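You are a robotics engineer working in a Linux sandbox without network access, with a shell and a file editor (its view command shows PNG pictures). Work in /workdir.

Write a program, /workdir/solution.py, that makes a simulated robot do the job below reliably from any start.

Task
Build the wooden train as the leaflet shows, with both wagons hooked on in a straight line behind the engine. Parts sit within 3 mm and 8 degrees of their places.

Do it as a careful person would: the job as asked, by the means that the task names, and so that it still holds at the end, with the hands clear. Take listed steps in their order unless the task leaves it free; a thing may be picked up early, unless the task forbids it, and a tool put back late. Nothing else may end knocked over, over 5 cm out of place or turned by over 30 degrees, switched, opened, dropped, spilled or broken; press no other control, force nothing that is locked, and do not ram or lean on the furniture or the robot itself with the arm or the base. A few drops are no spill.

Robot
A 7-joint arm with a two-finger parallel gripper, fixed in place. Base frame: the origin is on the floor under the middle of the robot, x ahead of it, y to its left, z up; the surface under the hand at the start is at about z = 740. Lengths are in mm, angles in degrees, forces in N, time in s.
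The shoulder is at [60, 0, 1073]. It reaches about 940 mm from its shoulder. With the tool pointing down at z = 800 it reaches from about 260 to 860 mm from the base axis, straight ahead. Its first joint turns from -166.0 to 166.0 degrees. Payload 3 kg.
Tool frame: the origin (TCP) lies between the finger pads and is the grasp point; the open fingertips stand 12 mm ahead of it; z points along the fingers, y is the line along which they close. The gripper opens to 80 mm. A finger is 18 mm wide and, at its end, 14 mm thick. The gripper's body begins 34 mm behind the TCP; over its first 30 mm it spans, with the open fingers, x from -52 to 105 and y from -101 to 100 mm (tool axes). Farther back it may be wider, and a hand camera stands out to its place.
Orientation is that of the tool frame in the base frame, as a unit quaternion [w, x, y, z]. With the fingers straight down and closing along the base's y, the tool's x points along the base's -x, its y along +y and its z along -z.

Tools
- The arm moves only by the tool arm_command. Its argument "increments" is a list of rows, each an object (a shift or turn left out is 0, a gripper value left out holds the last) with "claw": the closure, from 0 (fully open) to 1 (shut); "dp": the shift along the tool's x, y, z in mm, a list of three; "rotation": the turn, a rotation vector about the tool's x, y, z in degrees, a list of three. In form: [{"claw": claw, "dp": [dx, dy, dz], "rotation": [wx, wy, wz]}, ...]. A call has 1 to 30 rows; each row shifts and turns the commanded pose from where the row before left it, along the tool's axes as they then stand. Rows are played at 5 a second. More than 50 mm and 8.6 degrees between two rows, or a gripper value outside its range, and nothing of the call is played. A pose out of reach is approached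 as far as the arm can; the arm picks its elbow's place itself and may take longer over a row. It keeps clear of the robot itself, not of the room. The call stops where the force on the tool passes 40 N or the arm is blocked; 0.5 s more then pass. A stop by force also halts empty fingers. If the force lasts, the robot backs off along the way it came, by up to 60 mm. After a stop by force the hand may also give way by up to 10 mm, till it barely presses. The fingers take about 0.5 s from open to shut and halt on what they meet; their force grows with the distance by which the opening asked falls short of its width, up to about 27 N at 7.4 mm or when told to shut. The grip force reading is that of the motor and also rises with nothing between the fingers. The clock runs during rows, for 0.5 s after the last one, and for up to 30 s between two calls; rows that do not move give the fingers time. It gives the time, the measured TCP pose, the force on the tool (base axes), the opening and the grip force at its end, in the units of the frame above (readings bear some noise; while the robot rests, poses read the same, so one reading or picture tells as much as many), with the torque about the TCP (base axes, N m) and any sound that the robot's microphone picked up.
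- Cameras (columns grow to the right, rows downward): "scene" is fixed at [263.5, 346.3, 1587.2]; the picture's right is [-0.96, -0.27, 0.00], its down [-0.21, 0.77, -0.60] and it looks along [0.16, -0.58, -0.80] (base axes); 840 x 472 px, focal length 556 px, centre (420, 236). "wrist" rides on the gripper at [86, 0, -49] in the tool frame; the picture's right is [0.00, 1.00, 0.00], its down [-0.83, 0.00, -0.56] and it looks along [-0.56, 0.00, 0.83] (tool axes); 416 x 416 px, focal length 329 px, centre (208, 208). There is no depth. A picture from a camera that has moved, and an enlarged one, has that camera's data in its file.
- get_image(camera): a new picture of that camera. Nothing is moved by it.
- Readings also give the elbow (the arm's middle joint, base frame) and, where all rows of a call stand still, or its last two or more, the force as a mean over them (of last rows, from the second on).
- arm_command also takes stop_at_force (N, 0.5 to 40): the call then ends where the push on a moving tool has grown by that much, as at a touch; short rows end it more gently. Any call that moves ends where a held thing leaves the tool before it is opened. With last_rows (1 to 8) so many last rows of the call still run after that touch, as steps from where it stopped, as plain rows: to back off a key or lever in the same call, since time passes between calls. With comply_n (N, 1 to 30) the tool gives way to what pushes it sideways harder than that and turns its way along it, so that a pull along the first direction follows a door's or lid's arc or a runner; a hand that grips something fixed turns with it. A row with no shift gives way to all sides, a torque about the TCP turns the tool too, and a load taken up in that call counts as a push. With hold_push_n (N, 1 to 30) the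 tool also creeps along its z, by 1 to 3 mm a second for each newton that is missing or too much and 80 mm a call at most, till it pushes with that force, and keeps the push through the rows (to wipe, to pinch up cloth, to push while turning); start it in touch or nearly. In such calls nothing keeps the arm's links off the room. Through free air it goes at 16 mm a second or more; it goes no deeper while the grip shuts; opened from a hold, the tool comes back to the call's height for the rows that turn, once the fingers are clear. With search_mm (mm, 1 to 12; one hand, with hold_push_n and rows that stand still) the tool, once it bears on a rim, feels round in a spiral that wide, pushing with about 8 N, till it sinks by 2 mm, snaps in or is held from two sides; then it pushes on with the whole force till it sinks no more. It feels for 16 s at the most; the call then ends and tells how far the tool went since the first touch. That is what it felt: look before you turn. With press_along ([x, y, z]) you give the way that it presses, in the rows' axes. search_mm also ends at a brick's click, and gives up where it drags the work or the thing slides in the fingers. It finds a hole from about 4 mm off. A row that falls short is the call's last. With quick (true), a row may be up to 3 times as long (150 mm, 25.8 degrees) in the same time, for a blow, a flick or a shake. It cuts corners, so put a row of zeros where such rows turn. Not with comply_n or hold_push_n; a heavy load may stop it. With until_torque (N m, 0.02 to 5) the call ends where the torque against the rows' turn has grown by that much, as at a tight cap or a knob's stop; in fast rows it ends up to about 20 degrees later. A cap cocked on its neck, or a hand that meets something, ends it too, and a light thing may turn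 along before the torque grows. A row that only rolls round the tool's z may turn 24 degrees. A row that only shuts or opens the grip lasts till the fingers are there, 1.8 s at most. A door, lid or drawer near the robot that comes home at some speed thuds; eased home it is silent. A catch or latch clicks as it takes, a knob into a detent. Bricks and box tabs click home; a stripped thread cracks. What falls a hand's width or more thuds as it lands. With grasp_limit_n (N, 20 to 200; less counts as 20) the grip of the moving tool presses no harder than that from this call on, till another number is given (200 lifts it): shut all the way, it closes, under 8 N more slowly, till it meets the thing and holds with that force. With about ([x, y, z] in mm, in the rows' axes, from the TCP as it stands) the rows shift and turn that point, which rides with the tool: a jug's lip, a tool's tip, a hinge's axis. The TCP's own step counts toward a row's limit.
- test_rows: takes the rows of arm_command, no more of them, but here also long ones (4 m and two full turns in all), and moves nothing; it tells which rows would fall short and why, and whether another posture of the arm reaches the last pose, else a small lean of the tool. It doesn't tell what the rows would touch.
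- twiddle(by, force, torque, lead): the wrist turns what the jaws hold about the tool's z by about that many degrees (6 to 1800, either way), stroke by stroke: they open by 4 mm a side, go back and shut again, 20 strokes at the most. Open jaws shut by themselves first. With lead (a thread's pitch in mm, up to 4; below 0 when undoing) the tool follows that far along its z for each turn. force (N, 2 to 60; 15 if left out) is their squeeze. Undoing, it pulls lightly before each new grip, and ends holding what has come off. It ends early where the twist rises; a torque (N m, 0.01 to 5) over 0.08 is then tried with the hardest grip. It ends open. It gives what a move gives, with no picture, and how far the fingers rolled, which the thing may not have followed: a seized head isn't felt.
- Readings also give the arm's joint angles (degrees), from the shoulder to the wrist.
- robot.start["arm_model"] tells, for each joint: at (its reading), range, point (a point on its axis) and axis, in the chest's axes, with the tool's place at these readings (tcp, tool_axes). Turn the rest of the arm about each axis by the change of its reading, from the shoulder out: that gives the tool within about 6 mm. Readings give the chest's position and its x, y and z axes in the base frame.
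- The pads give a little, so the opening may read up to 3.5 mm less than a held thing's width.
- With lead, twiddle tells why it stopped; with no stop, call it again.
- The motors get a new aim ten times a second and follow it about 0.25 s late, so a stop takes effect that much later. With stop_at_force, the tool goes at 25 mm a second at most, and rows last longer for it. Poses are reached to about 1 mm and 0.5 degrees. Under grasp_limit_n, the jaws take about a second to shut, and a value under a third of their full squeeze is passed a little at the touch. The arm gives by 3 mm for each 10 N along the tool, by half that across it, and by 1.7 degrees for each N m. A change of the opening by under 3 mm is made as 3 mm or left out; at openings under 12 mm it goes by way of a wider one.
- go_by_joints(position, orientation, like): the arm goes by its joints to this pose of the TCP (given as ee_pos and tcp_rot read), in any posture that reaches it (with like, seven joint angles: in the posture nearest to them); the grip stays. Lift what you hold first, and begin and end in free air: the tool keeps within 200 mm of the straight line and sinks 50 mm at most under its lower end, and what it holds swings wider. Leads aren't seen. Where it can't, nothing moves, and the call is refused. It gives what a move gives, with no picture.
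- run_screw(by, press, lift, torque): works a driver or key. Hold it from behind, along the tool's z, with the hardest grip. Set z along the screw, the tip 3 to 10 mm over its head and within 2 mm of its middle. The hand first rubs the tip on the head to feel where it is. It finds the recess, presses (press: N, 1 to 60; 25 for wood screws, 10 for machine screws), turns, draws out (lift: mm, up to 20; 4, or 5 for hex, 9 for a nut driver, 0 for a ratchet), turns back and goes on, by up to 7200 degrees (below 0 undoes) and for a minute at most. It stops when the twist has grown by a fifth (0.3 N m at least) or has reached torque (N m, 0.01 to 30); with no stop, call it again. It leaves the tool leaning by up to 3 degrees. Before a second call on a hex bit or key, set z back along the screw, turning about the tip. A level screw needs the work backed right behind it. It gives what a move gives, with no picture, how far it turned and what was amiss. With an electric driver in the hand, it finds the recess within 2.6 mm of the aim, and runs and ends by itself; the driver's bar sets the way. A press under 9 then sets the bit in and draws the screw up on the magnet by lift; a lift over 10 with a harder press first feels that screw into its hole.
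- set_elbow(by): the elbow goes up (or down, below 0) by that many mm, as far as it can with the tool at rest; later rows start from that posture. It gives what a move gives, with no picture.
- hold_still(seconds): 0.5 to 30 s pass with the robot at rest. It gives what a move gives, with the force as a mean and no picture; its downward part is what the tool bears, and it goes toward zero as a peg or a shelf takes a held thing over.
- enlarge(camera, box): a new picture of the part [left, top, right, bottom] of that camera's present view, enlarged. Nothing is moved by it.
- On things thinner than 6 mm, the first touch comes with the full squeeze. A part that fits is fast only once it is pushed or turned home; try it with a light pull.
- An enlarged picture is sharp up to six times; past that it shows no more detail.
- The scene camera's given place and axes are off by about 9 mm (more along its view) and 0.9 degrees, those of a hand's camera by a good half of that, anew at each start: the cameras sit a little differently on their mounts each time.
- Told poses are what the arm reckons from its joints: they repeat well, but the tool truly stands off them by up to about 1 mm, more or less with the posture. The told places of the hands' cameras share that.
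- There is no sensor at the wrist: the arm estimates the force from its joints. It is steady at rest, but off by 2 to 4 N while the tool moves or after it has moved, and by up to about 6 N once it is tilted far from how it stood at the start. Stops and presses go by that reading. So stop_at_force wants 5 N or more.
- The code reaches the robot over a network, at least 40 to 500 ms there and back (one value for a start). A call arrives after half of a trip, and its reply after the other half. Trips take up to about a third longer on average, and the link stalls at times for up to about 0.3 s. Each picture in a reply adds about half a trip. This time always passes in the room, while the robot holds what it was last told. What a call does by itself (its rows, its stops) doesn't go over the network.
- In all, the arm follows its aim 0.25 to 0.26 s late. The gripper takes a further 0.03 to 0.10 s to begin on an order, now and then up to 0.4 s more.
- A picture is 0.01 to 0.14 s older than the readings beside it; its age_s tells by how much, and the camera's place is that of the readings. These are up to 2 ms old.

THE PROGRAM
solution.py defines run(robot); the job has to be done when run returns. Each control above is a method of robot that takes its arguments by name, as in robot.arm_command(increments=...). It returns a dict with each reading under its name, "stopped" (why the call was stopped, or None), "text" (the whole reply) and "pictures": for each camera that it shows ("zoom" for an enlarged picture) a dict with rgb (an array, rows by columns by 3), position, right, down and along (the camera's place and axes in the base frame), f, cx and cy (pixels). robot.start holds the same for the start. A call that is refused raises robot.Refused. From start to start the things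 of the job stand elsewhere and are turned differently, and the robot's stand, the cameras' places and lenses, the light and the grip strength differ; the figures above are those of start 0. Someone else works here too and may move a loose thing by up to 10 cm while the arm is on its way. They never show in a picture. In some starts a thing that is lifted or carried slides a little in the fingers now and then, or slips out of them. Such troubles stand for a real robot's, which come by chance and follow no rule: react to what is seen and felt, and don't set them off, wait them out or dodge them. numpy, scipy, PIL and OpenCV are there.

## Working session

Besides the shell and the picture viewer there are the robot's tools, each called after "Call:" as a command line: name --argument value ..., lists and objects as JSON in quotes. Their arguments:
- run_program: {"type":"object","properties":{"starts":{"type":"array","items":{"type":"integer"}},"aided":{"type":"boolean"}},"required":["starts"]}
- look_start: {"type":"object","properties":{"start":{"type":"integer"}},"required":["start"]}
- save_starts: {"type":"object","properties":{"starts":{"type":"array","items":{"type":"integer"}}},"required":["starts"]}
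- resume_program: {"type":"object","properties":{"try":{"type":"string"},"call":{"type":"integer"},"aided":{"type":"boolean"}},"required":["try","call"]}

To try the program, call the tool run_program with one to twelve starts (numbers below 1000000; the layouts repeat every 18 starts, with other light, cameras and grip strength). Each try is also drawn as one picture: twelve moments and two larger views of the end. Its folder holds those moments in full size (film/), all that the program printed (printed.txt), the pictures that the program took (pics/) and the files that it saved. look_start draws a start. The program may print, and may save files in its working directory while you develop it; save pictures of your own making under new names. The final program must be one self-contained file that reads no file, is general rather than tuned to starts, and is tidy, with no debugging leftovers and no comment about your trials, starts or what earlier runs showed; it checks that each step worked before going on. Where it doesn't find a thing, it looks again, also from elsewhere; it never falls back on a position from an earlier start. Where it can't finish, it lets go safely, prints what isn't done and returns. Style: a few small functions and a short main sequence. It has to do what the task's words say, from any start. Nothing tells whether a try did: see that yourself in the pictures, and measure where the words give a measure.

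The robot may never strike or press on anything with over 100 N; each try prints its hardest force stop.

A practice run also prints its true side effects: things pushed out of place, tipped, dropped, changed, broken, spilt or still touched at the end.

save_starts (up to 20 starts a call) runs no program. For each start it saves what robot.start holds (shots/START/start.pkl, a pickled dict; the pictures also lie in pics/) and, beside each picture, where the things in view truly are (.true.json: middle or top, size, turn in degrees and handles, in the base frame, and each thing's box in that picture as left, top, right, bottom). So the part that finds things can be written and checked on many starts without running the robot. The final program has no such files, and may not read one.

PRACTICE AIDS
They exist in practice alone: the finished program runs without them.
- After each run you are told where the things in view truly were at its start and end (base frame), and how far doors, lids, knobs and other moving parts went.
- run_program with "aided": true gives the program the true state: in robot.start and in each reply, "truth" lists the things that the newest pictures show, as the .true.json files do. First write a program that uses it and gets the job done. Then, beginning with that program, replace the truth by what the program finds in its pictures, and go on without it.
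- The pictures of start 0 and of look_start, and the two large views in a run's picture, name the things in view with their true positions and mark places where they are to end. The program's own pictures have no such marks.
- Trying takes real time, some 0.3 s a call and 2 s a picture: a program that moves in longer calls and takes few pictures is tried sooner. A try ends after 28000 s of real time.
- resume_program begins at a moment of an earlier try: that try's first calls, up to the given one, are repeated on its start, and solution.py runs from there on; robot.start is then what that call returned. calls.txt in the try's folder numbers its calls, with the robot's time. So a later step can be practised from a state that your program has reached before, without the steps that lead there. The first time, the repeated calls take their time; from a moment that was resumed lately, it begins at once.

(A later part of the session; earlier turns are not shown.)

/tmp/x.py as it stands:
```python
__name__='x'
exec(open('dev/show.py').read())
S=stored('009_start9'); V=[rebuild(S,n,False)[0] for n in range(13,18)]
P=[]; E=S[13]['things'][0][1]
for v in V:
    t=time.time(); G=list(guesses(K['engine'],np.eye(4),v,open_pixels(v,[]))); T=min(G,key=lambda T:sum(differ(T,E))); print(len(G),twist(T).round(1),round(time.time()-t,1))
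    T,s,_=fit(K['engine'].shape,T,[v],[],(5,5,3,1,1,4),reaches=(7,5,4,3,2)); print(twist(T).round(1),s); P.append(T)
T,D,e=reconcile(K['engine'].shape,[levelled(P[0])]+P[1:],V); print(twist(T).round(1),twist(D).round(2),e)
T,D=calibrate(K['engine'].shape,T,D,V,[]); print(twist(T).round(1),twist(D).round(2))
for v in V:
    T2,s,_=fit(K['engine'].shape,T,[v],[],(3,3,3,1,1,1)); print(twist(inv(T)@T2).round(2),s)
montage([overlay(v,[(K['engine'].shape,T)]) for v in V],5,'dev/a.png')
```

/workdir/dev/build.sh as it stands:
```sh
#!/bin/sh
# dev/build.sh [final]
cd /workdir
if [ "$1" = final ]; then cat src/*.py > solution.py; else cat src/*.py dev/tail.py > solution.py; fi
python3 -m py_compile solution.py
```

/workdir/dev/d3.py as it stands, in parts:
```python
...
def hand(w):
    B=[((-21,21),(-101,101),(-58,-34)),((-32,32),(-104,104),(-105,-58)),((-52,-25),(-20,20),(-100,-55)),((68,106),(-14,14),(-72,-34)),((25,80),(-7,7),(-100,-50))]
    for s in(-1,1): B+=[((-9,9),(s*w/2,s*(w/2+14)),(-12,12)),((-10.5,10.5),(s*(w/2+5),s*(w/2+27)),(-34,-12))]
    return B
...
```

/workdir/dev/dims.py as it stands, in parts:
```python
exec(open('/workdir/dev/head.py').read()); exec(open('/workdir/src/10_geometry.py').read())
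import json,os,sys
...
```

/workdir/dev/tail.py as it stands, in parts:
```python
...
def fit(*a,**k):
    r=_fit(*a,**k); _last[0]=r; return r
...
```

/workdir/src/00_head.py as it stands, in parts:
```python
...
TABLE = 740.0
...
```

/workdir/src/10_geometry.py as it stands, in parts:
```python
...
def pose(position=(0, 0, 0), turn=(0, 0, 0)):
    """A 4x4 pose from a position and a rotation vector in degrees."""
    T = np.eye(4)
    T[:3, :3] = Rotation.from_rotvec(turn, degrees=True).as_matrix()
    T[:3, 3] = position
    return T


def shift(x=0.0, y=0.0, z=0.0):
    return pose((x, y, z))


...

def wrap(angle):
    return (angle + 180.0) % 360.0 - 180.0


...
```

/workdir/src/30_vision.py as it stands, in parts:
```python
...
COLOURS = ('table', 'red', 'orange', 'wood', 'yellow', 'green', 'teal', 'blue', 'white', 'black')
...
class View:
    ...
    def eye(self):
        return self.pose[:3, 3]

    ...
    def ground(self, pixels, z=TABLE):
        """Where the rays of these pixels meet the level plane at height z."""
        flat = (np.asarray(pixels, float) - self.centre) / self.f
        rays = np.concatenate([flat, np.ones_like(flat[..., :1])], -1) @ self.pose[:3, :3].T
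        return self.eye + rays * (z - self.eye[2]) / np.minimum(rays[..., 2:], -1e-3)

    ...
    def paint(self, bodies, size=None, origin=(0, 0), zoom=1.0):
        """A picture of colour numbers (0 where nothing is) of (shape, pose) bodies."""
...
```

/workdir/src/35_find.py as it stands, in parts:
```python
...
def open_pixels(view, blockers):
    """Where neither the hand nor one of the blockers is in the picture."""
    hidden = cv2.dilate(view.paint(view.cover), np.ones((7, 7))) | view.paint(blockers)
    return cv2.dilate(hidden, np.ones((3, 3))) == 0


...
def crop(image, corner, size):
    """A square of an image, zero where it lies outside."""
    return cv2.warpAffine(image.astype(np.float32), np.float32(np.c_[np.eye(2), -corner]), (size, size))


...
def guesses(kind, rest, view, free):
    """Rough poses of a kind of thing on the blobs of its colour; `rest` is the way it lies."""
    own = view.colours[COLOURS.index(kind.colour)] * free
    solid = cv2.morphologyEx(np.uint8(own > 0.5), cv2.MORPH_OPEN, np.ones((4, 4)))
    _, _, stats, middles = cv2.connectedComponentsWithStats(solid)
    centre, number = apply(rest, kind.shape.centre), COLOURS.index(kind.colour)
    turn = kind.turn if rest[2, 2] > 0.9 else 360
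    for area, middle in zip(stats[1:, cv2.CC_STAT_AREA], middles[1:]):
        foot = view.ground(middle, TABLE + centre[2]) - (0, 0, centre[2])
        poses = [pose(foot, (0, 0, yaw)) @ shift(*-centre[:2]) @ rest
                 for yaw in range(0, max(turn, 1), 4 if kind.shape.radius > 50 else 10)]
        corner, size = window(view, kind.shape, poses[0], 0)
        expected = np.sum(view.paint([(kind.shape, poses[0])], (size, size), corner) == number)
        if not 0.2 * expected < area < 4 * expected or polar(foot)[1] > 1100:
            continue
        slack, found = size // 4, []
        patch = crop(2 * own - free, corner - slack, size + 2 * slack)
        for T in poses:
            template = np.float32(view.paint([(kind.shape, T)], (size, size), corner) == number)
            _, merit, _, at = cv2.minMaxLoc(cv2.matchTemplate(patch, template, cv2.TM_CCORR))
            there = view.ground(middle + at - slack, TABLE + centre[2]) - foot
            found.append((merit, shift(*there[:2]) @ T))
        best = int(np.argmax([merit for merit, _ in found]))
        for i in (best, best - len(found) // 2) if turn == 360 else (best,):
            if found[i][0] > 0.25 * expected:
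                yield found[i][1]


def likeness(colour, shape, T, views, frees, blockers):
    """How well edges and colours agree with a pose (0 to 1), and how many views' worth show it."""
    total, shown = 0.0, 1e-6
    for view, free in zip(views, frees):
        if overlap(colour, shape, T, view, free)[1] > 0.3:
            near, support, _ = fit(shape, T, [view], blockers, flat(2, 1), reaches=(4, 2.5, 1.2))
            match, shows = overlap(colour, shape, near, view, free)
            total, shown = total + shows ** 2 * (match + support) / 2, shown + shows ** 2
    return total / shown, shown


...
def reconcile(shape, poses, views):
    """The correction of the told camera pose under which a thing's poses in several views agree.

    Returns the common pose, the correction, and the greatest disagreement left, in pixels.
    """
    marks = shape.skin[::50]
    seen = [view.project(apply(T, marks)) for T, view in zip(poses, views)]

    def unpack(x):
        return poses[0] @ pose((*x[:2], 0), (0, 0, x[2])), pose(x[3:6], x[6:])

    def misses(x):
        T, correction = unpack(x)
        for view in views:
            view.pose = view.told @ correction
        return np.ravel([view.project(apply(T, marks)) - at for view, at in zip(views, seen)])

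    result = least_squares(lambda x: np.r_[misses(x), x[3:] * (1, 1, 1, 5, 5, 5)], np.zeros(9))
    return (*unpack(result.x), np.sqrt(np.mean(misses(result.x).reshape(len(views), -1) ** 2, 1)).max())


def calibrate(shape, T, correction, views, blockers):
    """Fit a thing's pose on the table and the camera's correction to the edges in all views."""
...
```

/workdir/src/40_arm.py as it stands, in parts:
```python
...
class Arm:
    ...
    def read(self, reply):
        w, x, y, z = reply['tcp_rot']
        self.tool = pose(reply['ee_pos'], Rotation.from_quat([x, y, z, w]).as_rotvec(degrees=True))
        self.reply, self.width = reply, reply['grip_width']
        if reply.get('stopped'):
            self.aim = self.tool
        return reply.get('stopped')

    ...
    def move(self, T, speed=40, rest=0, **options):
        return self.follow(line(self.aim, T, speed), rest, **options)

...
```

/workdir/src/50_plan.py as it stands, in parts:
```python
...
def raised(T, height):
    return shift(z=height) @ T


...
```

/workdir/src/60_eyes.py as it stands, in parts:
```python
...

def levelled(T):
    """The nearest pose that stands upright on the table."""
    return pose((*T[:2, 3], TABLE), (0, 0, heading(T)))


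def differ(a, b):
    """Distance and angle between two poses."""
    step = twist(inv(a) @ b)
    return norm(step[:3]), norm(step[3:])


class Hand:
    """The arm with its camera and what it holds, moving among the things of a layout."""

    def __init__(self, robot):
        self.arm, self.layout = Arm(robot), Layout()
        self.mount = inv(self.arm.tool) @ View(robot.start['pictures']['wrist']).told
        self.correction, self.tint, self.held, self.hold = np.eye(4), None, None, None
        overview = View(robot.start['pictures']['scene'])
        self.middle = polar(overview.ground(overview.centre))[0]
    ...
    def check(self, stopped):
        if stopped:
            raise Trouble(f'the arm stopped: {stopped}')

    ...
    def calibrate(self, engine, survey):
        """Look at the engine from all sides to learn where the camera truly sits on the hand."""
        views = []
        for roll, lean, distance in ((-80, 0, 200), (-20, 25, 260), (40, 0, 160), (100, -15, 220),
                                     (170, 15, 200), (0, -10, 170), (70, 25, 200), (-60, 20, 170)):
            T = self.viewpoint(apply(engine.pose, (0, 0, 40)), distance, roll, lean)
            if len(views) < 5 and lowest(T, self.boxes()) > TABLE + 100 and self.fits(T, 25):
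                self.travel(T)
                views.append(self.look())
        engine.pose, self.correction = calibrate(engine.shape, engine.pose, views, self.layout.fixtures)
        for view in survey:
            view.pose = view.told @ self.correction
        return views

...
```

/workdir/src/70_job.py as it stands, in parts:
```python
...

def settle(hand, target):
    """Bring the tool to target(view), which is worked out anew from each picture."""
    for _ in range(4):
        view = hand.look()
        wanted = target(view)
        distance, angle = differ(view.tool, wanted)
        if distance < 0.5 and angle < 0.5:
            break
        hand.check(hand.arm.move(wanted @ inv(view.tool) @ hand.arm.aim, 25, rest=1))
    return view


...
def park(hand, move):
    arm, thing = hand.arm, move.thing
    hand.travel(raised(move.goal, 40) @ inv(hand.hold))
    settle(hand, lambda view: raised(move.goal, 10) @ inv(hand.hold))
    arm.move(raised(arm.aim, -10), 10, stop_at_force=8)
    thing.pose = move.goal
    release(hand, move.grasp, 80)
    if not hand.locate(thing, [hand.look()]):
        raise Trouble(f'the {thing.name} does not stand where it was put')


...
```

```bash
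cd /workdir; python3 - <<'EOF'
s=open('src/35_find.py').read()
a=s.index("        slack, found = size // 4, []"); b=s.index("def likeness")
s=s[:a]+'''        slack, zoom, found = size // 4, min(1, 120 / size), []
        numbers = [COLOURS.index(colour) for colour in set(kind.shape.colours)]
        maps = [crop((2 * view.colours[n] - 1) * free, corner - slack, size + 2 * slack) for n in numbers]
        patch = cv2.resize(np.dstack(maps), None, fx=zoom, fy=zoom, interpolation=cv2.INTER_AREA)
        for T in poses:
            painted = view.paint([(kind.shape, T)], (round(size * zoom),) * 2, corner, zoom)
            template = np.float32(painted[..., None] == numbers)
            _, merit, _, at = cv2.minMaxLoc(cv2.matchTemplate(patch, template, cv2.TM_CCORR))
            there = view.ground(middle + np.array(at) / zoom - slack, TABLE + centre[2]) - foot
            found.append((merit / zoom ** 2, shift(*there[:2]) @ T))
        best = int(np.argmax([merit for merit, _ in found]))
        for i in (best, best - len(found) // 2) if turn == 360 else (best,):
            if found[i][0] > 0.25 * expected:
                yield found[i][1]


'''+s[b:]
s=s.replace("np.zeros(9))\n","np.zeros(9),\n                           loss='soft_l1')\n")
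s=s.replace("return poses[0] @ pose((*x[:2], 0)","return levelled(poses[0]) @ pose((*x[:2], 0)")
open('src/35_find.py','w').write(s)
s=open('src/60_eyes.py').read()
a=s.index('def levelled'); b=s.index('class Hand')
helpers=s[a:b]; s=s[:a]+s[b:]
s=s.replace('''        engine.pose, self.correction = calibrate(engine.shape, engine.pose, views, self.layout.fixtures)
''','''        poses = []
        for view in views:
            rough = guesses(engine.kind, np.eye(4), view, open_pixels(view, self.layout.fixtures))
            T = min(rough, key=lambda T: sum(differ(T, engine.pose)))
            poses.append(fit(engine.shape, T, [view], [], (5, 5, 3, 1, 1, 4), reaches=(7, 5, 4, 3, 2))[0])
        T, correction, _ = reconcile(engine.shape, poses, views)
        engine.pose, self.correction = calibrate(engine.shape, T, correction, views, self.layout.fixtures)
''')
open('src/60_eyes.py','w').write(s)
s=open('src/10_geometry.py').read()
s=s.replace("def wrap(angle)",helpers+"def wrap(angle)")
open('src/10_geometry.py','w').write(s)
s=open('src/70_job.py').read()
s=s.replace('''        if distance < 0.5 and angle < 0.5:
            break
        hand.check(hand.arm.move(wanted @ inv(view.tool) @ hand.arm.aim, 25, rest=1))
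    return view
''','''        if distance < 1.2 and angle < 0.7:
            break
        hand.check(hand.arm.move(wanted, 25, rest=1))
    return wanted
''').replace('''    settle(hand, target)
    hand.check(arm.move(raised(arm.aim, -over), 15, stop_at_force=10))''','''    hand.check(arm.move(raised(settle(hand, target), -over), 15, stop_at_force=10))''').replace('''    settle(hand, lambda view: raised(move.goal, 10) @ inv(hand.hold))
    arm.move(raised(arm.aim, -10), 10''','''    above = settle(hand, lambda view: raised(move.goal, 10) @ inv(hand.hold))
    arm.move(raised(above, -10), 10''').replace('''    settle(hand, target)
    hand.check(arm.move(raised(arm.aim, -entry - 5.7)''','''    hand.check(arm.move(raised(settle(hand, target), -entry - 5.7)''')
open('src/70_job.py','w').write(s)
EOF
python3 /tmp/x.py; export OMP_NUM_THREADS=1; (python3 dev/t_find.py 0 1 2 3 4 5 & python3 dev/t_find.py 6 7 9 10 11 12; wait) | tr '|' '\n' | grep -i 'err\|none\|leaf'; dev/build.sh
```

```text
1 [ 666.6  -30.9  740.    -0.    -0.  -112. ] 0.3
[ 6.669e+02 -2.410e+01  7.428e+02 -3.000e-01  1.000e-01 -1.119e+02] 0.8669724770642202
2 [ 670.1  -27.5  740.    -0.    -0.  -112. ] 0.3
[ 6.702e+02 -2.740e+01  7.428e+02 -3.000e-01  1.000e-01 -1.116e+02] 0.926530612244898
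1 [ 675.1  -24.4  740.    -0.    -0.  -112. ] 0.3
[ 6.726e+02 -2.660e+01  7.436e+02  0.000e+00 -3.000e-01 -1.118e+02] 0.9224890829694323
1 [ 673.3  -16.4  740.    -0.    -0.  -112. ] 0.6
[ 6.742e+02 -2.320e+01  7.429e+02  2.000e-01 -1.000e-01 -1.117e+02] 0.8935721812434141
2 [ 669.8  -19.4  740.    -0.    -0.  -112. ] 0.3
[ 6.706e+02 -1.960e+01  7.431e+02  3.000e-01  2.000e-01 -1.116e+02] 0.9235412474849095
[ 670.5  -23.2  740.    -0.    -0.  -111.7] [ 3.63 -1.32  2.64  0.08  0.01  0.04] 1.4279526476129547
[ 670.6  -23.4  740.    -0.     0.  -111.9] [ 3.44 -1.71  2.89  0.01  0.05  0.3 ]
[-0.1   0.03 -0.05  0.04  0.05 -0.05] 0.8302752293577982
[ 0.02 -0.08 -0.01 -0.22 -0.01  0.06] 0.890927624872579
[ 0.24 -0.07  0.26 -0.01 -0.11 -0.06] 0.8342420937840785
[-0.24 -0.02 -0.12  0.28 -0.21  0.02] 0.7487019730010385
[-0.05  0.   -0.1   0.06  0.14  0.03] 0.823943661971831
6: leaf 0.84 0.4s 
0: leaf 0.71 0.4s 
7: leaf 0.93 0.4s 
1: leaf 0.61 0.4s 
9: leaf 0.90 0.3s 
2: leaf 0.98 0.3s 
 goods wagon NONE 
10: leaf 0.90 0.3s 
3: leaf 0.99 0.3s 
4: leaf 0.84 0.3s 
11: leaf 0.72 0.4s 
 chimne 0.54/0.51 ERR583,0 
5: leaf 0.91 0.4s 
12: leaf 1.00 0.3s 
```

Call:
run_program --starts '[9]' --aided true

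```text
start 9: the program ran to its end; ended at 106 s after 57 calls; force stops 0; side effects: none; picture: runs/010_start9/film.png
truly, at the start (base frame, mm): toy engine middle [665.0, -37.0, 787.0], turned -112.0 degrees; red boiler block middle [449.0, 18.0, 760.0], turned -151.0 degrees; black chimney middle [830.0, -59.0, 762.0], turned -171.0 degrees; yellow steam dome middle [610.0, 115.0, 757.0], turned -82.0 degrees; yellow cab block middle [790.0, -115.0, 762.0], turned -77.0 degrees; black cab roof middle [519.0, -88.0, 748.0], turned -85.0 degrees; goods wagon middle [685.0, -471.0, 788.0], turned -92.0 degrees; orange long block middle [478.0, -389.0, 751.0], turned -2.0 degrees; white round block middle [675.0, -193.0, 751.0], turned 177.0 degrees; teal long block middle [784.0, 23.0, 751.0], turned 150.0 degrees; yellow round block middle [515.0, -487.0, 751.0], turned 140.0 degrees; green plank middle [508.0, 123.0, 746.0], turned 19.0 degrees; milk wagon middle [601.0, -513.0, 767.0], turned -96.0 degrees; toy milk churn middle [774.0, -172.0, 763.0], turned -71.0 degrees; toy milk churn middle [442.0, -180.0, 763.0], turned -147.0 degrees; toy milk churn middle [425.0, -481.0, 763.0], turned 5.0 degrees
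truly, at the end (base frame, mm): toy engine middle [666.0, -35.0, 787.0], turned -112.0 degrees; red boiler block middle [679.0, -5.0, 790.0], turned -112.0 degrees; black chimney middle [830.0, -59.0, 762.0], turned -171.0 degrees; yellow steam dome middle [610.0, 115.0, 757.0], turned -82.0 degrees; yellow cab block middle [732.0, -103.0, 762.0], turned -79.0 degrees; black cab roof middle [519.0, -88.0, 748.0], turned -85.0 degrees; goods wagon middle [685.0, -471.0, 788.0], turned -92.0 degrees; orange long block middle [478.0, -389.0, 751.0], turned -2.0 degrees; white round block middle [675.0, -193.0, 751.0], turned 177.0 degrees; teal long block middle [784.0, 23.0, 751.0], turned 150.0 degrees; yellow round block middle [515.0, -487.0, 751.0], turned 140.0 degrees; green plank middle [508.0, 123.0, 746.0], turned 19.0 degrees; milk wagon middle [601.0, -513.0, 767.0], turned -96.0 degrees; toy milk churn middle [774.0, -172.0, 763.0], turned -71.0 degrees; toy milk churn middle [442.0, -180.0, 763.0], turned -147.0 degrees; toy milk churn middle [425.0, -481.0, 763.0], turned 5.0 degrees
CRASH ver), 15, stop_at_force=10))
                               ~~~~~~^^^^^^^^^^^^^^
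  File "solution.py", line 1188, in settle
    wanted = target(view)
  File "solution.py", line 1207, in target
    raise Trouble(f'the {thing.name} is not where it was')
<run_path>.Trouble: the cab is not where it was

done 1 real 78 cpu 17
```

```bash
cd /workdir && ls src dev runs && cat runs/010_start9/log.txt | head -100
```

```text
dev:
D.npy
a.png
aim.py
b.png
build.sh
collect.py
colours.pkl
d1.py
d2.py
d3.py
dims.py
found0.pkl
found1.pkl
found10.pkl
found11.pkl
found12.pkl
found2.pkl
found3.pkl
found4.pkl
found5.pkl
found6.pkl
found7.pkl
found9.pkl
head.py
l0.png
l1.png
l2.png
l3.png
lay.py
lay0.png
lay1.png
load.py
scenes0.png
scenes1.png
scenes2.png
show.py
state.pkl
stats.py
t_dbg.py
t_find.py
t_plan.py
t_survey.py
tail.py

runs:
002_start1
003_start4
004_start8
005_start8
008_start0
008_start1
008_start10
008_start11
008_start12
008_start2
008_start3
008_start4
008_start5
008_start6
008_start7
008_start9
009_start9
010_start9

src:
00_head.py
10_geometry.py
20_parts.py
25_steps.py
30_vision.py
35_find.py
40_arm.py
50_plan.py
60_eyes.py
70_job.py
[25 t40]   travel [-0.0, 611.0, 896.0, -82.0, 0.0, -0.0] err [-0.1, -0.3, 0.1, 0.3, 0.0, -0.1] j [22.3, 25.7, -23.5, 113.3, 14.4, 44.2, 72.9]
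[27 t45]   travel [-3.0, 629.0, 956.0, -20.0, -24.0, 8.0] err [-0.5, -0.4, -0.1, 0.1, 0.1, -0.2] j [4.4, 36.9, -13.0, 80.5, 13.8, 88.2, 11.0]
[29 t49]   travel [-3.0, 612.0, 863.0, 40.0, 0.0, 0.0] err [-0.2, -0.5, 0.6, 0.1, 0.0, -0.1] j [2.5, 27.4, -5.4, 113.7, 3.8, 39.0, -42.9]
[31 t54]   travel [-9.0, 631.0, 898.0, 106.0, -4.0, 14.0] err [0.2, -0.3, 0.0, 0.1, 0.0, -0.1] j [-18.3, 28.9, 7.0, 104.3, 13.5, 52.7, -118.4]
[33 t58]   travel [-2.0, 611.0, 899.0, 170.0, 15.0, -3.0] err [-0.2, -0.1, 0.3, 0.1, 0.0, 0.0] j [-13.5, 20.1, 10.5, 124.8, -15.6, 21.2, -157.6]
[34 t58] calibrated 5 [3.33, -1.8, 2.88, -0.03, 0.07, 0.23]
[34 t58] surveyed [('engine', 671, -23), ('goods wagon', 686, -472), ('milk wagon', 601, -514), ('plank', 508, 123), ('boiler', 450, 19), ('orange block', 478, -391), ('teal block', 784, 23), ('spare plank', 691, 173), ('cab', 791, -115), ('roof', 519, -89), ('white ring', 676, -193), ('yellow ring', 515, -487), ('churn', 442, -181), ('churn', 426, -484), ('churn', 775, -172), ('chimney', 832, -59), ('dome', 611, 115), ('lamp', 813, -342)]
[34 t58] MOVE 0 boiler seat cost 21 grip [0.0, 0.0, 26.0] 44 from [3.0, 390.0, 766.0, 26.0, -11.0, -5.0] to [-0.0, 618.0, 796.0, 69.0, -4.0, -11.0]
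[35 t70]   jaws 57 57.1 0.1
[36 t77]   travel [3.0, 390.0, 857.0, 26.0, -11.0, -5.0] err [-0.2, 0.0, 0.1, -0.2, 0.1, 0.1] j [0.6, 3.1, 3.3, 150.5, -8.4, 37.8, -17.7]
[37 t77]   locate boiler v[18] True [-0.3, 0.2, 0.3, 0.0, -0.1, -0.1] sup 0.99 sh 1.00
[38 t79]   move [-11.1, 0.2, 53.6, -0.0, -0.1, 0.1] err [-0.3, -0.5, 0.2, -0.1, 0.1, 0.0] F [-1.0, 1.7, 0.4] 
[39 t79]   locate boiler v[18, 19] True [-0.1, -0.1, 0.0, 0.0, -0.1, 0.1] sup 0.99 sh 1.00
[40 t82]   move [-7.2, -0.2, 35.2, -0.0, -0.1, -0.1] err [-0.4, -0.1, -0.3, -0.1, 0.3, 0.1] F [-1.5, 2.3, 0.6] 10
[41 t83]   jaws 0 42.9 40.5
[42 t85]   move [9.2, 0.0, -44.1, 0.0, 0.0, 0.0] err [0.6, -0.2, 0.2, -0.2, -0.1, 0.1] F [-1.1, 2.4, -4.1] 
[43 t85]   hold v20 [0.7, 0.6, -0.6, 0.4, -0.4, 0.2] sup 0.99 sh 0.60 w 42.9
[44 t89]   travel [2.0, 632.0, 886.0, 66.0, -5.0, -11.0] err [0.1, -0.5, 0.7, -0.1, 0.0, 0.1] j [-0.2, 30.7, 5.6, 102.8, -17.2, 54.0, -52.3]
[45 t89]   hold v21 [0.1, -0.1, 0.1, -0.1, 0.2, -0.0] sup 0.96 sh 0.60 w 42.9
[45 t89]   locate engine v[21] True [0.2, -0.0, 0.1, 0.0, -0.0, -0.1] sup 0.84 sh 0.77
[46 t92]   move [20.5, -0.5, 69.9, 0.1, -0.1, 0.1] err [0.4, -0.3, -0.0, -0.2, 0.1, 0.0] F [-1.4, 3.1, -0.2] 
[47 t92]   hold v22 [0.0, 0.0, -0.0, -0.1, -0.0, -0.0] sup 1.00 sh 0.60 w 42.9
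[47 t92]   locate engine v[21, 22] True [0.1, -0.0, 0.0, 0.0, 0.1, -0.0] sup 0.84 sh 0.77
[48 t94]   move [-5.4, -0.1, 25.4, 0.1, -0.0, 0.0] err [0.3, -0.0, -0.7, -0.1, 0.1, 0.0] F [-5.0, 4.3, 1.7] 8
[49 t94]   hold v23 [0.4, 0.1, -0.3, -0.0, -0.3, -0.2] sup 0.76 sh 0.60 w 42.9
[50 t96]   jaws 57 56.8 0.1
[51 t98]   move [16.0, 0.3, -73.6, 0.0, -0.0, -0.0] err [0.2, 0.0, 0.0, -0.1, -0.1, -0.1] F [-2.0, 2.3, -2.4] 
[52 t98]   locate engine v[24] True [-1.7, 0.2, -0.2, -0.0, -0.1, -0.2] sup 0.74 sh 0.83
[52 t98] MOVE 1 cab seat cost 4 grip [0.0, 0.0, 36.0] 50 from [-9.0, 740.0, 776.0, 110.0, 0.0, -0.0] to [-5.0, 600.0, 806.0, 73.0, 0.0, -0.0]
[53 t100]   jaws 63 62.7 0.0
[54 t103]   travel [-9.0, 740.0, 861.0, 110.0, 0.0, -0.0] err [0.4, -0.1, 0.2, -0.2, 0.1, -0.1] j [-17.9, 49.2, 12.3, 76.4, -11.4, 55.8, -104.5]
[55 t103]   locate cab v[25] True [-0.3, 0.9, 0.9, 0.0, -0.1, 1.5] sup 0.96 sh 1.00
[56 t105]   move [0.3, 0.9, 54.1, -0.0, -0.1, -1.5] err [0.2, 0.6, 0.5, -0.1, -0.2, 0.1] F [0.0, 4.6, 1.1] 
[57 t105]   locate cab v[25, 26] False [-0.0, 0.0, -0.0, -0.0, 0.0, -0.0] sup 0.49 sh 1.00
[57 t105] TROUBLE the cab is not where it was
[57 t105] Traceback (most recent call last):
  File "solution.py", line 1324, in run
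    try: _run(_Rob(robot))
         ~~~~^^^^^^^^^^^^^
  File "solution.py", line 1272, in run
    pick(hand, move)
    ~~~~^^^^^^^^^^^^
  File "solution.py", line 1211, in pick
    hand.check(arm.move(raised(settle(hand, target), -over), 15, stop_at_force=10))
                               ~~~~~~^^^^^^^^^^^^^^
  File "solution.py", line 1188, in settle
    wanted = target(view)
  File "solution.py", line 1207, in target
    raise Trouble(f'the {thing.name} is not where it was')
<run_path>.Trouble: the cab is not where it was

[57 t105] END 1 real 78 cpu 17
```

```bash
cd /workdir && cat src/00_head.py src/10_geometry.py src/20_parts.py src/25_steps.py
```

```text
"""Builds the wooden train of the leaflet.

Every part is a small geometric model that is found by its colour and then fitted to the edges
in the wrist camera's pictures. Grasps are planned against those models, the part's seat in the
fingers and its place on the train are measured before each insertion, and each step is looked
at before the next begins. Lengths are in mm, angles in degrees, poses are 4x4 matrices.
"""
from collections import namedtuple
from functools import lru_cache
from itertools import product

import cv2
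import numpy as np
from numpy.linalg import inv, norm
from scipy.optimize import least_squares
from scipy.spatial import ConvexHull, cKDTree
from scipy.spatial.transform import Rotation

TABLE = 740.0
SHOULDER = np.array([60.0, 0.0, 1073.0])


class Trouble(Exception):
    """A step that did not work out."""


# ---------------------------------------------------------------- poses

def pose(position=(0, 0, 0), turn=(0, 0, 0)):
    """A 4x4 pose from a position and a rotation vector in degrees."""
    T = np.eye(4)
    T[:3, :3] = Rotation.from_rotvec(turn, degrees=True).as_matrix()
    T[:3, 3] = position
    return T


def shift(x=0.0, y=0.0, z=0.0):
    return pose((x, y, z))


def spin(x=0.0, y=0.0, z=0.0):
    return pose(turn=(x, y, z))


def apply(T, points):
    return np.asarray(points, float) @ T[:3, :3].T + T[:3, 3]


def twist(T):
    """Position and rotation vector of a pose, as six numbers."""
    return np.r_[T[:3, 3], Rotation.from_matrix(T[:3, :3]).as_rotvec(degrees=True)]


def heading(T):
    return np.degrees(np.arctan2(T[1, 0], T[0, 0]))


def levelled(T):
    """The nearest pose that stands upright on the table."""
    return pose((*T[:2, 3], TABLE), (0, 0, heading(T)))


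def differ(a, b):
    """Distance and angle between two poses."""
    step = twist(inv(a) @ b)
    return norm(step[:3]), norm(step[3:])


def wrap(angle):
    return (angle + 180.0) % 360.0 - 180.0


def unit(v):
    return v / np.maximum(norm(v, axis=-1, keepdims=True), 1e-9)


# ---------------------------------------------------------------- shapes

def circle(radius, x=0.0, y=0.0, z=0.0, n=24):
    a = np.linspace(0, 2 * np.pi, n, endpoint=False)
    return np.c_[x + radius * np.cos(a), y + radius * np.sin(a), np.full(n, float(z))]


def lathe(profile, x=0.0, y=0.0, n=24):
    """Corners of a turned solid whose profile is a list of (radius, height)."""
    return np.vstack([circle(r, x, y, z, n) for r, z in profile])


def box(xs, ys, zs, bevel=0.0):
    corners = np.array(list(product(xs, ys, zs)), float)
    inward = np.sign(corners.mean(0) - corners) * bevel
    return np.vstack([corners + inward * (1 - axis) for axis in np.eye(3)])


class Shape:
    """A union of coloured convex solids, with the rims of its holes."""

    def __init__(self, solids, rims=()):
        self.colours = [colour for colour, _ in solids]
        self.rims = list(rims)
        hulls = [ConvexHull(corners) for _, corners in solids]
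        self.corners = [hull.points[hull.vertices] for hull in hulls]
        self.planes = [np.unique(hull.equations.round(5), axis=0).astype(np.float32)
                       for hull in hulls]
        edges = [self._edges(hull) for hull in hulls] + [self._rim(rim) for rim in self.rims]
        self.edge, self.tangent, self.left, self.right = (np.vstack(e) for e in zip(*edges))
        self.sharp = np.sum(self.left * self.right, 1) < 0.3
        self.sharp |= np.all(self.left == self.right, 1)
        self.skin = self._skin(hulls)
        self.centre = (self.skin.min(0) + self.skin.max(0)) / 2
        self.radius = norm(self.skin - self.centre, axis=1).max()

    @staticmethod
    def _edges(hull):
        """Points along the hull's edges, their directions and the two faces' normals."""
        normals, spacing, rows = hull.equations[:, :3], max(1.5, hull.area ** 0.5 / 100), []
        for i, j in product(range(len(normals)), range(3)):
            k = hull.neighbors[i, j]
            if k > i and normals[i] @ normals[k] < 0.9999:
                a, b = hull.points[np.delete(hull.simplices[i], j)]
                n = int(norm(b - a) / spacing) + 1
                rows += [(a + (b - a) * (s + 0.5) / n, b - a, normals[i], normals[k])
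                         for s in range(n)]
        points, along, left, right = np.array(rows).transpose(1, 0, 2)
        return points, unit(along), left, right

    @staticmethod
    def _rim(rim):
        points, facing = rim
        normals = np.tile([0.0, 0.0, facing], (len(points), 1))
        return points, unit(np.roll(points, -1, 0) - np.roll(points, 1, 0)), normals, normals

    @staticmethod
    def _skin(hulls):
        """An even scatter of points over the surface."""
        points, spacing = [], max(3.0, max(hull.area for hull in hulls) ** 0.5 / 50)
        for hull in hulls:
            for corners in hull.points[hull.simplices]:
                n = int(norm(corners - np.roll(corners, 1, 0), axis=1).max() / spacing) + 1
                i, j = np.triu_indices(n + 1)
                points.append(np.c_[i, j - i, n - j] @ corners / n)
        points = np.vstack(points)
        _, first = np.unique((points / spacing).round(), axis=0, return_index=True)
        return points[first]

    def joined(self, other, T):
        """This shape with another one fixed to it at the pose T."""
        solids = list(zip(self.colours + other.colours,
                          self.corners + [apply(T, corners) for corners in other.corners]))
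        return Shape(solids, self.rims + [(apply(T, rim), facing) for rim, facing in other.rims])

    def hides(self, points, eye, margin=0.3):
        """Which points (shape's frame) are hidden from the eye by this shape?"""
        hidden = np.zeros(len(points), bool)
        rays = (points - eye).astype(np.float32)
        for planes, corners in zip(self.planes, self.corners):
            middle = corners.mean(0)
            aside = norm(np.cross(unit(rays), middle - eye), axis=1)
            near = np.flatnonzero(aside < norm(corners - middle, axis=1).max() + abs(margin))
            height = (planes[:, :3] @ eye + planes[:, 3] + margin).astype(np.float32)
            slope = rays[near] @ planes[:, :3].T
            t = -height / np.where(slope == 0, np.float32(1e-9), slope)
            enter = np.where(slope < 0, t, 0).max(1)
            hidden[near] |= enter < np.where(slope >= 0, t, 1).min(1).clip(max=1)
        return hidden


def peg(x, y, foot, top, radius=5.1):
    return 'wood', lathe([(radius, foot), (radius, top - 2.3), (radius - 1.8, top)], x, y, 16)


def chassis(colour, eye):
    """Solids and rims of a vehicle; x points to its rear, z = 0 is the table."""
    solids, rims = [], []
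    for x, side in product((-37, 37), (-1, 1)):
        for paint, profile in (('black', [(16.7, 27.2), (16.7, 35.0)]),
                               ('wood', [(5.0, 34.0), (5.0, 35.8)])):
            u, v, w = lathe(profile).T
            solids.append((paint, np.c_[u + x, side * w, v + 16.8]))
    solids += [('wood', box((56, 86.7), (-9.9, 9.9), (12, 18.5), 0.6)), peg(77, 0, 18.5, 36.5, 3.9)]
    if eye:
        solids.append(('wood', box((-87.8, -56), (-11, 11), (22, 29.2))))
        rims.append((circle(5.1, -77, 0, 29.2), 1))
    return solids + [(colour, box((-57.8, 57.8), (-26, 26), (12, 30), 2.2))], rims


def vehicle(colour, load, sockets=(), eye=True):
    solids, rims = chassis(colour, eye)
    return Shape(solids + load, rims + list(sockets))


def drilled(colour, corners, holes, top, radius=5.6):
    """One solid with upright through holes; top(y) is the height of its upper face."""
    rims = []
    for x, y in holes:
        upper = circle(radius, x, y)
        upper[:, 2] = top(upper[:, 1])
        rims += [(upper, 1), (circle(radius, x, y), -1)]
    return Shape([(colour, corners)], rims)


def block(colour, length, width, height, holes):
    corners = box((-length / 2, length / 2), (-width / 2, width / 2), (0, height))
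    return drilled(colour, corners, holes, lambda y: height)


def extrude(ys, zs, length):
    return np.vstack([np.c_[np.full(len(ys), x), ys, zs] for x in (-length / 2, length / 2)])


def boiler():
    a = np.radians(np.linspace(-145, 145, 27))
    return drilled('red', extrude(22 * np.sin(a), 18 + 22 * np.cos(a), 69.6), [(-17, 0), (17, 0)],
                   lambda y: 18 + np.sqrt(22 ** 2 - y ** 2), 5.4)


def roof():
    def top(y):
        return 14.9 - 4.9 * (y / 26.6) ** 2
    ys = np.linspace(-26.6, 26.6, 9)
    corners = extrude(np.r_[ys, -26.6, 26.6], np.r_[top(ys), 0, 0], 41.6)
    return drilled('black', corners, [(0, -12), (0, 12)], top, 5.7)


def ring(colour):
    corners = lathe([(15.6, 0), (17.1, 1.5), (17.1, 20.5), (15.6, 22)])
    return drilled(colour, corners, [(0, 0)], lambda y: 22, 5.5)


def turned(colour, *profiles, dowel=False):
    foot = [('wood', lathe([(3.8, 0), (5, 1.5), (5, 14)], n=16))] if dowel else []
    return Shape(foot + [(colour, lathe(profile)) for profile in profiles])


def leaflet():
    """The A3 sheet on its stand; x points from the middle of its foot to behind it."""
    return Shape([('white', apply(spin(y=-60), box((0, 297), (-210, 210), (-2, 1))))])


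class Kind:
    """What is known of a sort of part.

    turn:  the least turn about its upright axis that leaves it the same (0 if it is round).
    grips: (point, azimuths of the hand, width, cost) for each way to hold it.
    """

    def __init__(self, colour, shape, turn, grips=()):
        self.colour, self.shape, self.turn, self.grips = colour, shape, turn, grips


ACROSS, ALONG, AROUND = (0, 180), (90, 270), tuple(range(0, 360, 15))
TILTS = (0, 12, -12, 24, -24, 35, -35, 45, -45)


def grips(azimuths, width, heights, x=0.0, cost=0.0):
    """Grips at several heights, the first one preferred."""
    return [((x, 0, z), azimuths, width, cost + 2 * i) for i, z in enumerate(heights)]


def catalogue():
    two, three = [(-18.5, 0), (18.5, 0)], [(-37, 0), (0, 0), (37, 0)]
    long_grips = grips(ACROSS, 40, (16, 20, 25)) + grips(ALONG, 72, (16,), cost=25)
    ring_grips = grips(AROUND, 34, (16, 20, 25))
    engine = vehicle('green', [peg(-36.5, 0, 30, 50.3), peg(-2.5, 0, 30, 50.3),
                               peg(37, -12, 30, 83.2), peg(37, 12, 30, 83.2)], eye=False)
    goods = vehicle('blue', [peg(x, y, 30, 85) for x, y in three])
    milk = vehicle('red', [('red', box((-55.8, 55.8), (-22, 22), (30, 41.8)))],
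                   [(circle(13.7, x, y, 41.8, 40), 1) for x, y in three])
    churn = turned('white', [(11.2, 0), (13.1, 1.9), (13.1, 29.8), (7.7, 39)],
                   [(7.7, 39), (7.7, 42.8)], [(10.4, 42.8), (10.4, 46.3), (9.4, 47.3)])
    chimney = turned('black', [(9, 14), (9, 34.2)],
                     [(9, 34.2), (11.9, 39), (11.9, 44.2), (10.9, 45.2)], dowel=True)
    dome = turned('yellow', [(11.1, 14), (11.1, 24.8), (8.4, 31.2), (4, 34)], dowel=True)
    return {
        'engine': Kind('green', engine, 360, grips(ACROSS, 34, (58, 68), x=37)),
        'goods wagon': Kind('blue', goods, 360, grips(AROUND, 10, (60, 68, 76))),
        'milk wagon': Kind('red', milk, 360, grips(ACROSS, 52, (24, 29))),
        'plank': Kind('green', block('green', 110, 40, 12, three), 180, grips(ACROSS, 40, (14,))),
        'boiler': Kind('red', boiler(), 180,
                       grips(ACROSS, 44, (23, 26)) + grips(ALONG, 70, (26,), cost=25)),
        'orange block': Kind('orange', block('orange', 72, 40, 22, two), 180, long_grips),
        'teal block': Kind('teal', block('teal', 72, 40, 22, two), 180, long_grips),
        'spare plank': Kind('wood', block('wood', 100, 40, 16, [(-28, 0), (28, 0)]), 180),
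        'cab': Kind('yellow', block('yellow', 35.6, 49.6, 44, [(0, -12), (0, 12)]), 180,
                    grips(ACROSS, 50, (28, 36)) + grips(ALONG, 36, (28, 36), cost=5)),
        'roof': Kind('black', roof(), 180,
                     grips(ALONG, 42, (14,)) + grips(ACROSS, 54, (14,), cost=3)),
        'white ring': Kind('white', ring('white'), 0, ring_grips),
        'yellow ring': Kind('yellow', ring('yellow'), 0, ring_grips),
        'churn': Kind('white', churn, 0, grips(AROUND, 26, (27, 32))),
        'chimney': Kind('black', chimney, 0, grips(AROUND, 24, (37,))),
        'dome': Kind('yellow', dome, 0, grips(AROUND, 22, (26,))),
        'lamp': Kind('orange', turned('orange', [(9.5, 0), (9.5, 32.4), (7.9, 34)]), 0,
                     grips(AROUND, 19, (25, 30, 34))),
    }


def hand_boxes(opening):
    """The hand as boxes (low corner, high corner) in the tool frame; the fingers come first."""
    boxes = []
    for side in (-1, 1):
        boxes.append([(-9, 9), side * (opening / 2 + np.array([0, 14])), (-12, 12)])
        boxes.append([(-10.5, 10.5), side * (opening / 2 + np.array([6, 27])), (-34, -10)])
    boxes += [[(-22, 22), (-101, 101), (-58, -34)], [(-32, 32), (-104, 104), (-150, -58)],
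              [(-53, -25), (-21, 21), (-90, -43)], [(70, 113), (-15, 15), (-80, -38)],
              [(25, 80), (-8, 8), (-105, -60)], [(-55, 55), (-55, 55), (-260, -105)]]
    return np.sort(np.array(boxes, float), axis=2).transpose(0, 2, 1)


@lru_cache(maxsize=None)
def fingers(opening):
    return Shape([('black', box(*corners.T)) for corners in hand_boxes(opening)[:4]])


# The leaflet's steps: part, the vehicle that takes it, its seat there, and how far it slides on.
STEPS = (
    ('boiler', 'engine', (-19.5, 0, 30), 20.3),
    ('cab', 'engine', (37, 0, 30), 53.2),
    ('roof', 'engine', (37, 0, 74), 9.2),
    ('dome', 'engine', (-2.5, 0, 56), 14),
    ('chimney', 'engine', (-36.5, 0, 56), 14),
    ('goods wagon', 'engine', (154, 0, 0), 14.5),
    ('orange block', 'goods wagon', (-18.5, 0, 30), 55),
    ('white ring', 'goods wagon', (37, 0, 30), 55),
    ('yellow ring', 'goods wagon', (-37, 0, 52), 33),
    ('teal block', 'goods wagon', (18.5, 0, 52), 33),
    ('plank', 'goods wagon', (0, 0, 74), 11),
    ('milk wagon', 'goods wagon', (154, 0, 0), 14.5),
    ('churn', 'milk wagon', (-37, 0, 30), 12),
    ('churn', 'milk wagon', (0, 0, 30), 12),
    ('churn', 'milk wagon', (37, 0, 30), 12),
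    ('lamp', 'milk wagon', (77, 0, 18.5), 18),
)
```

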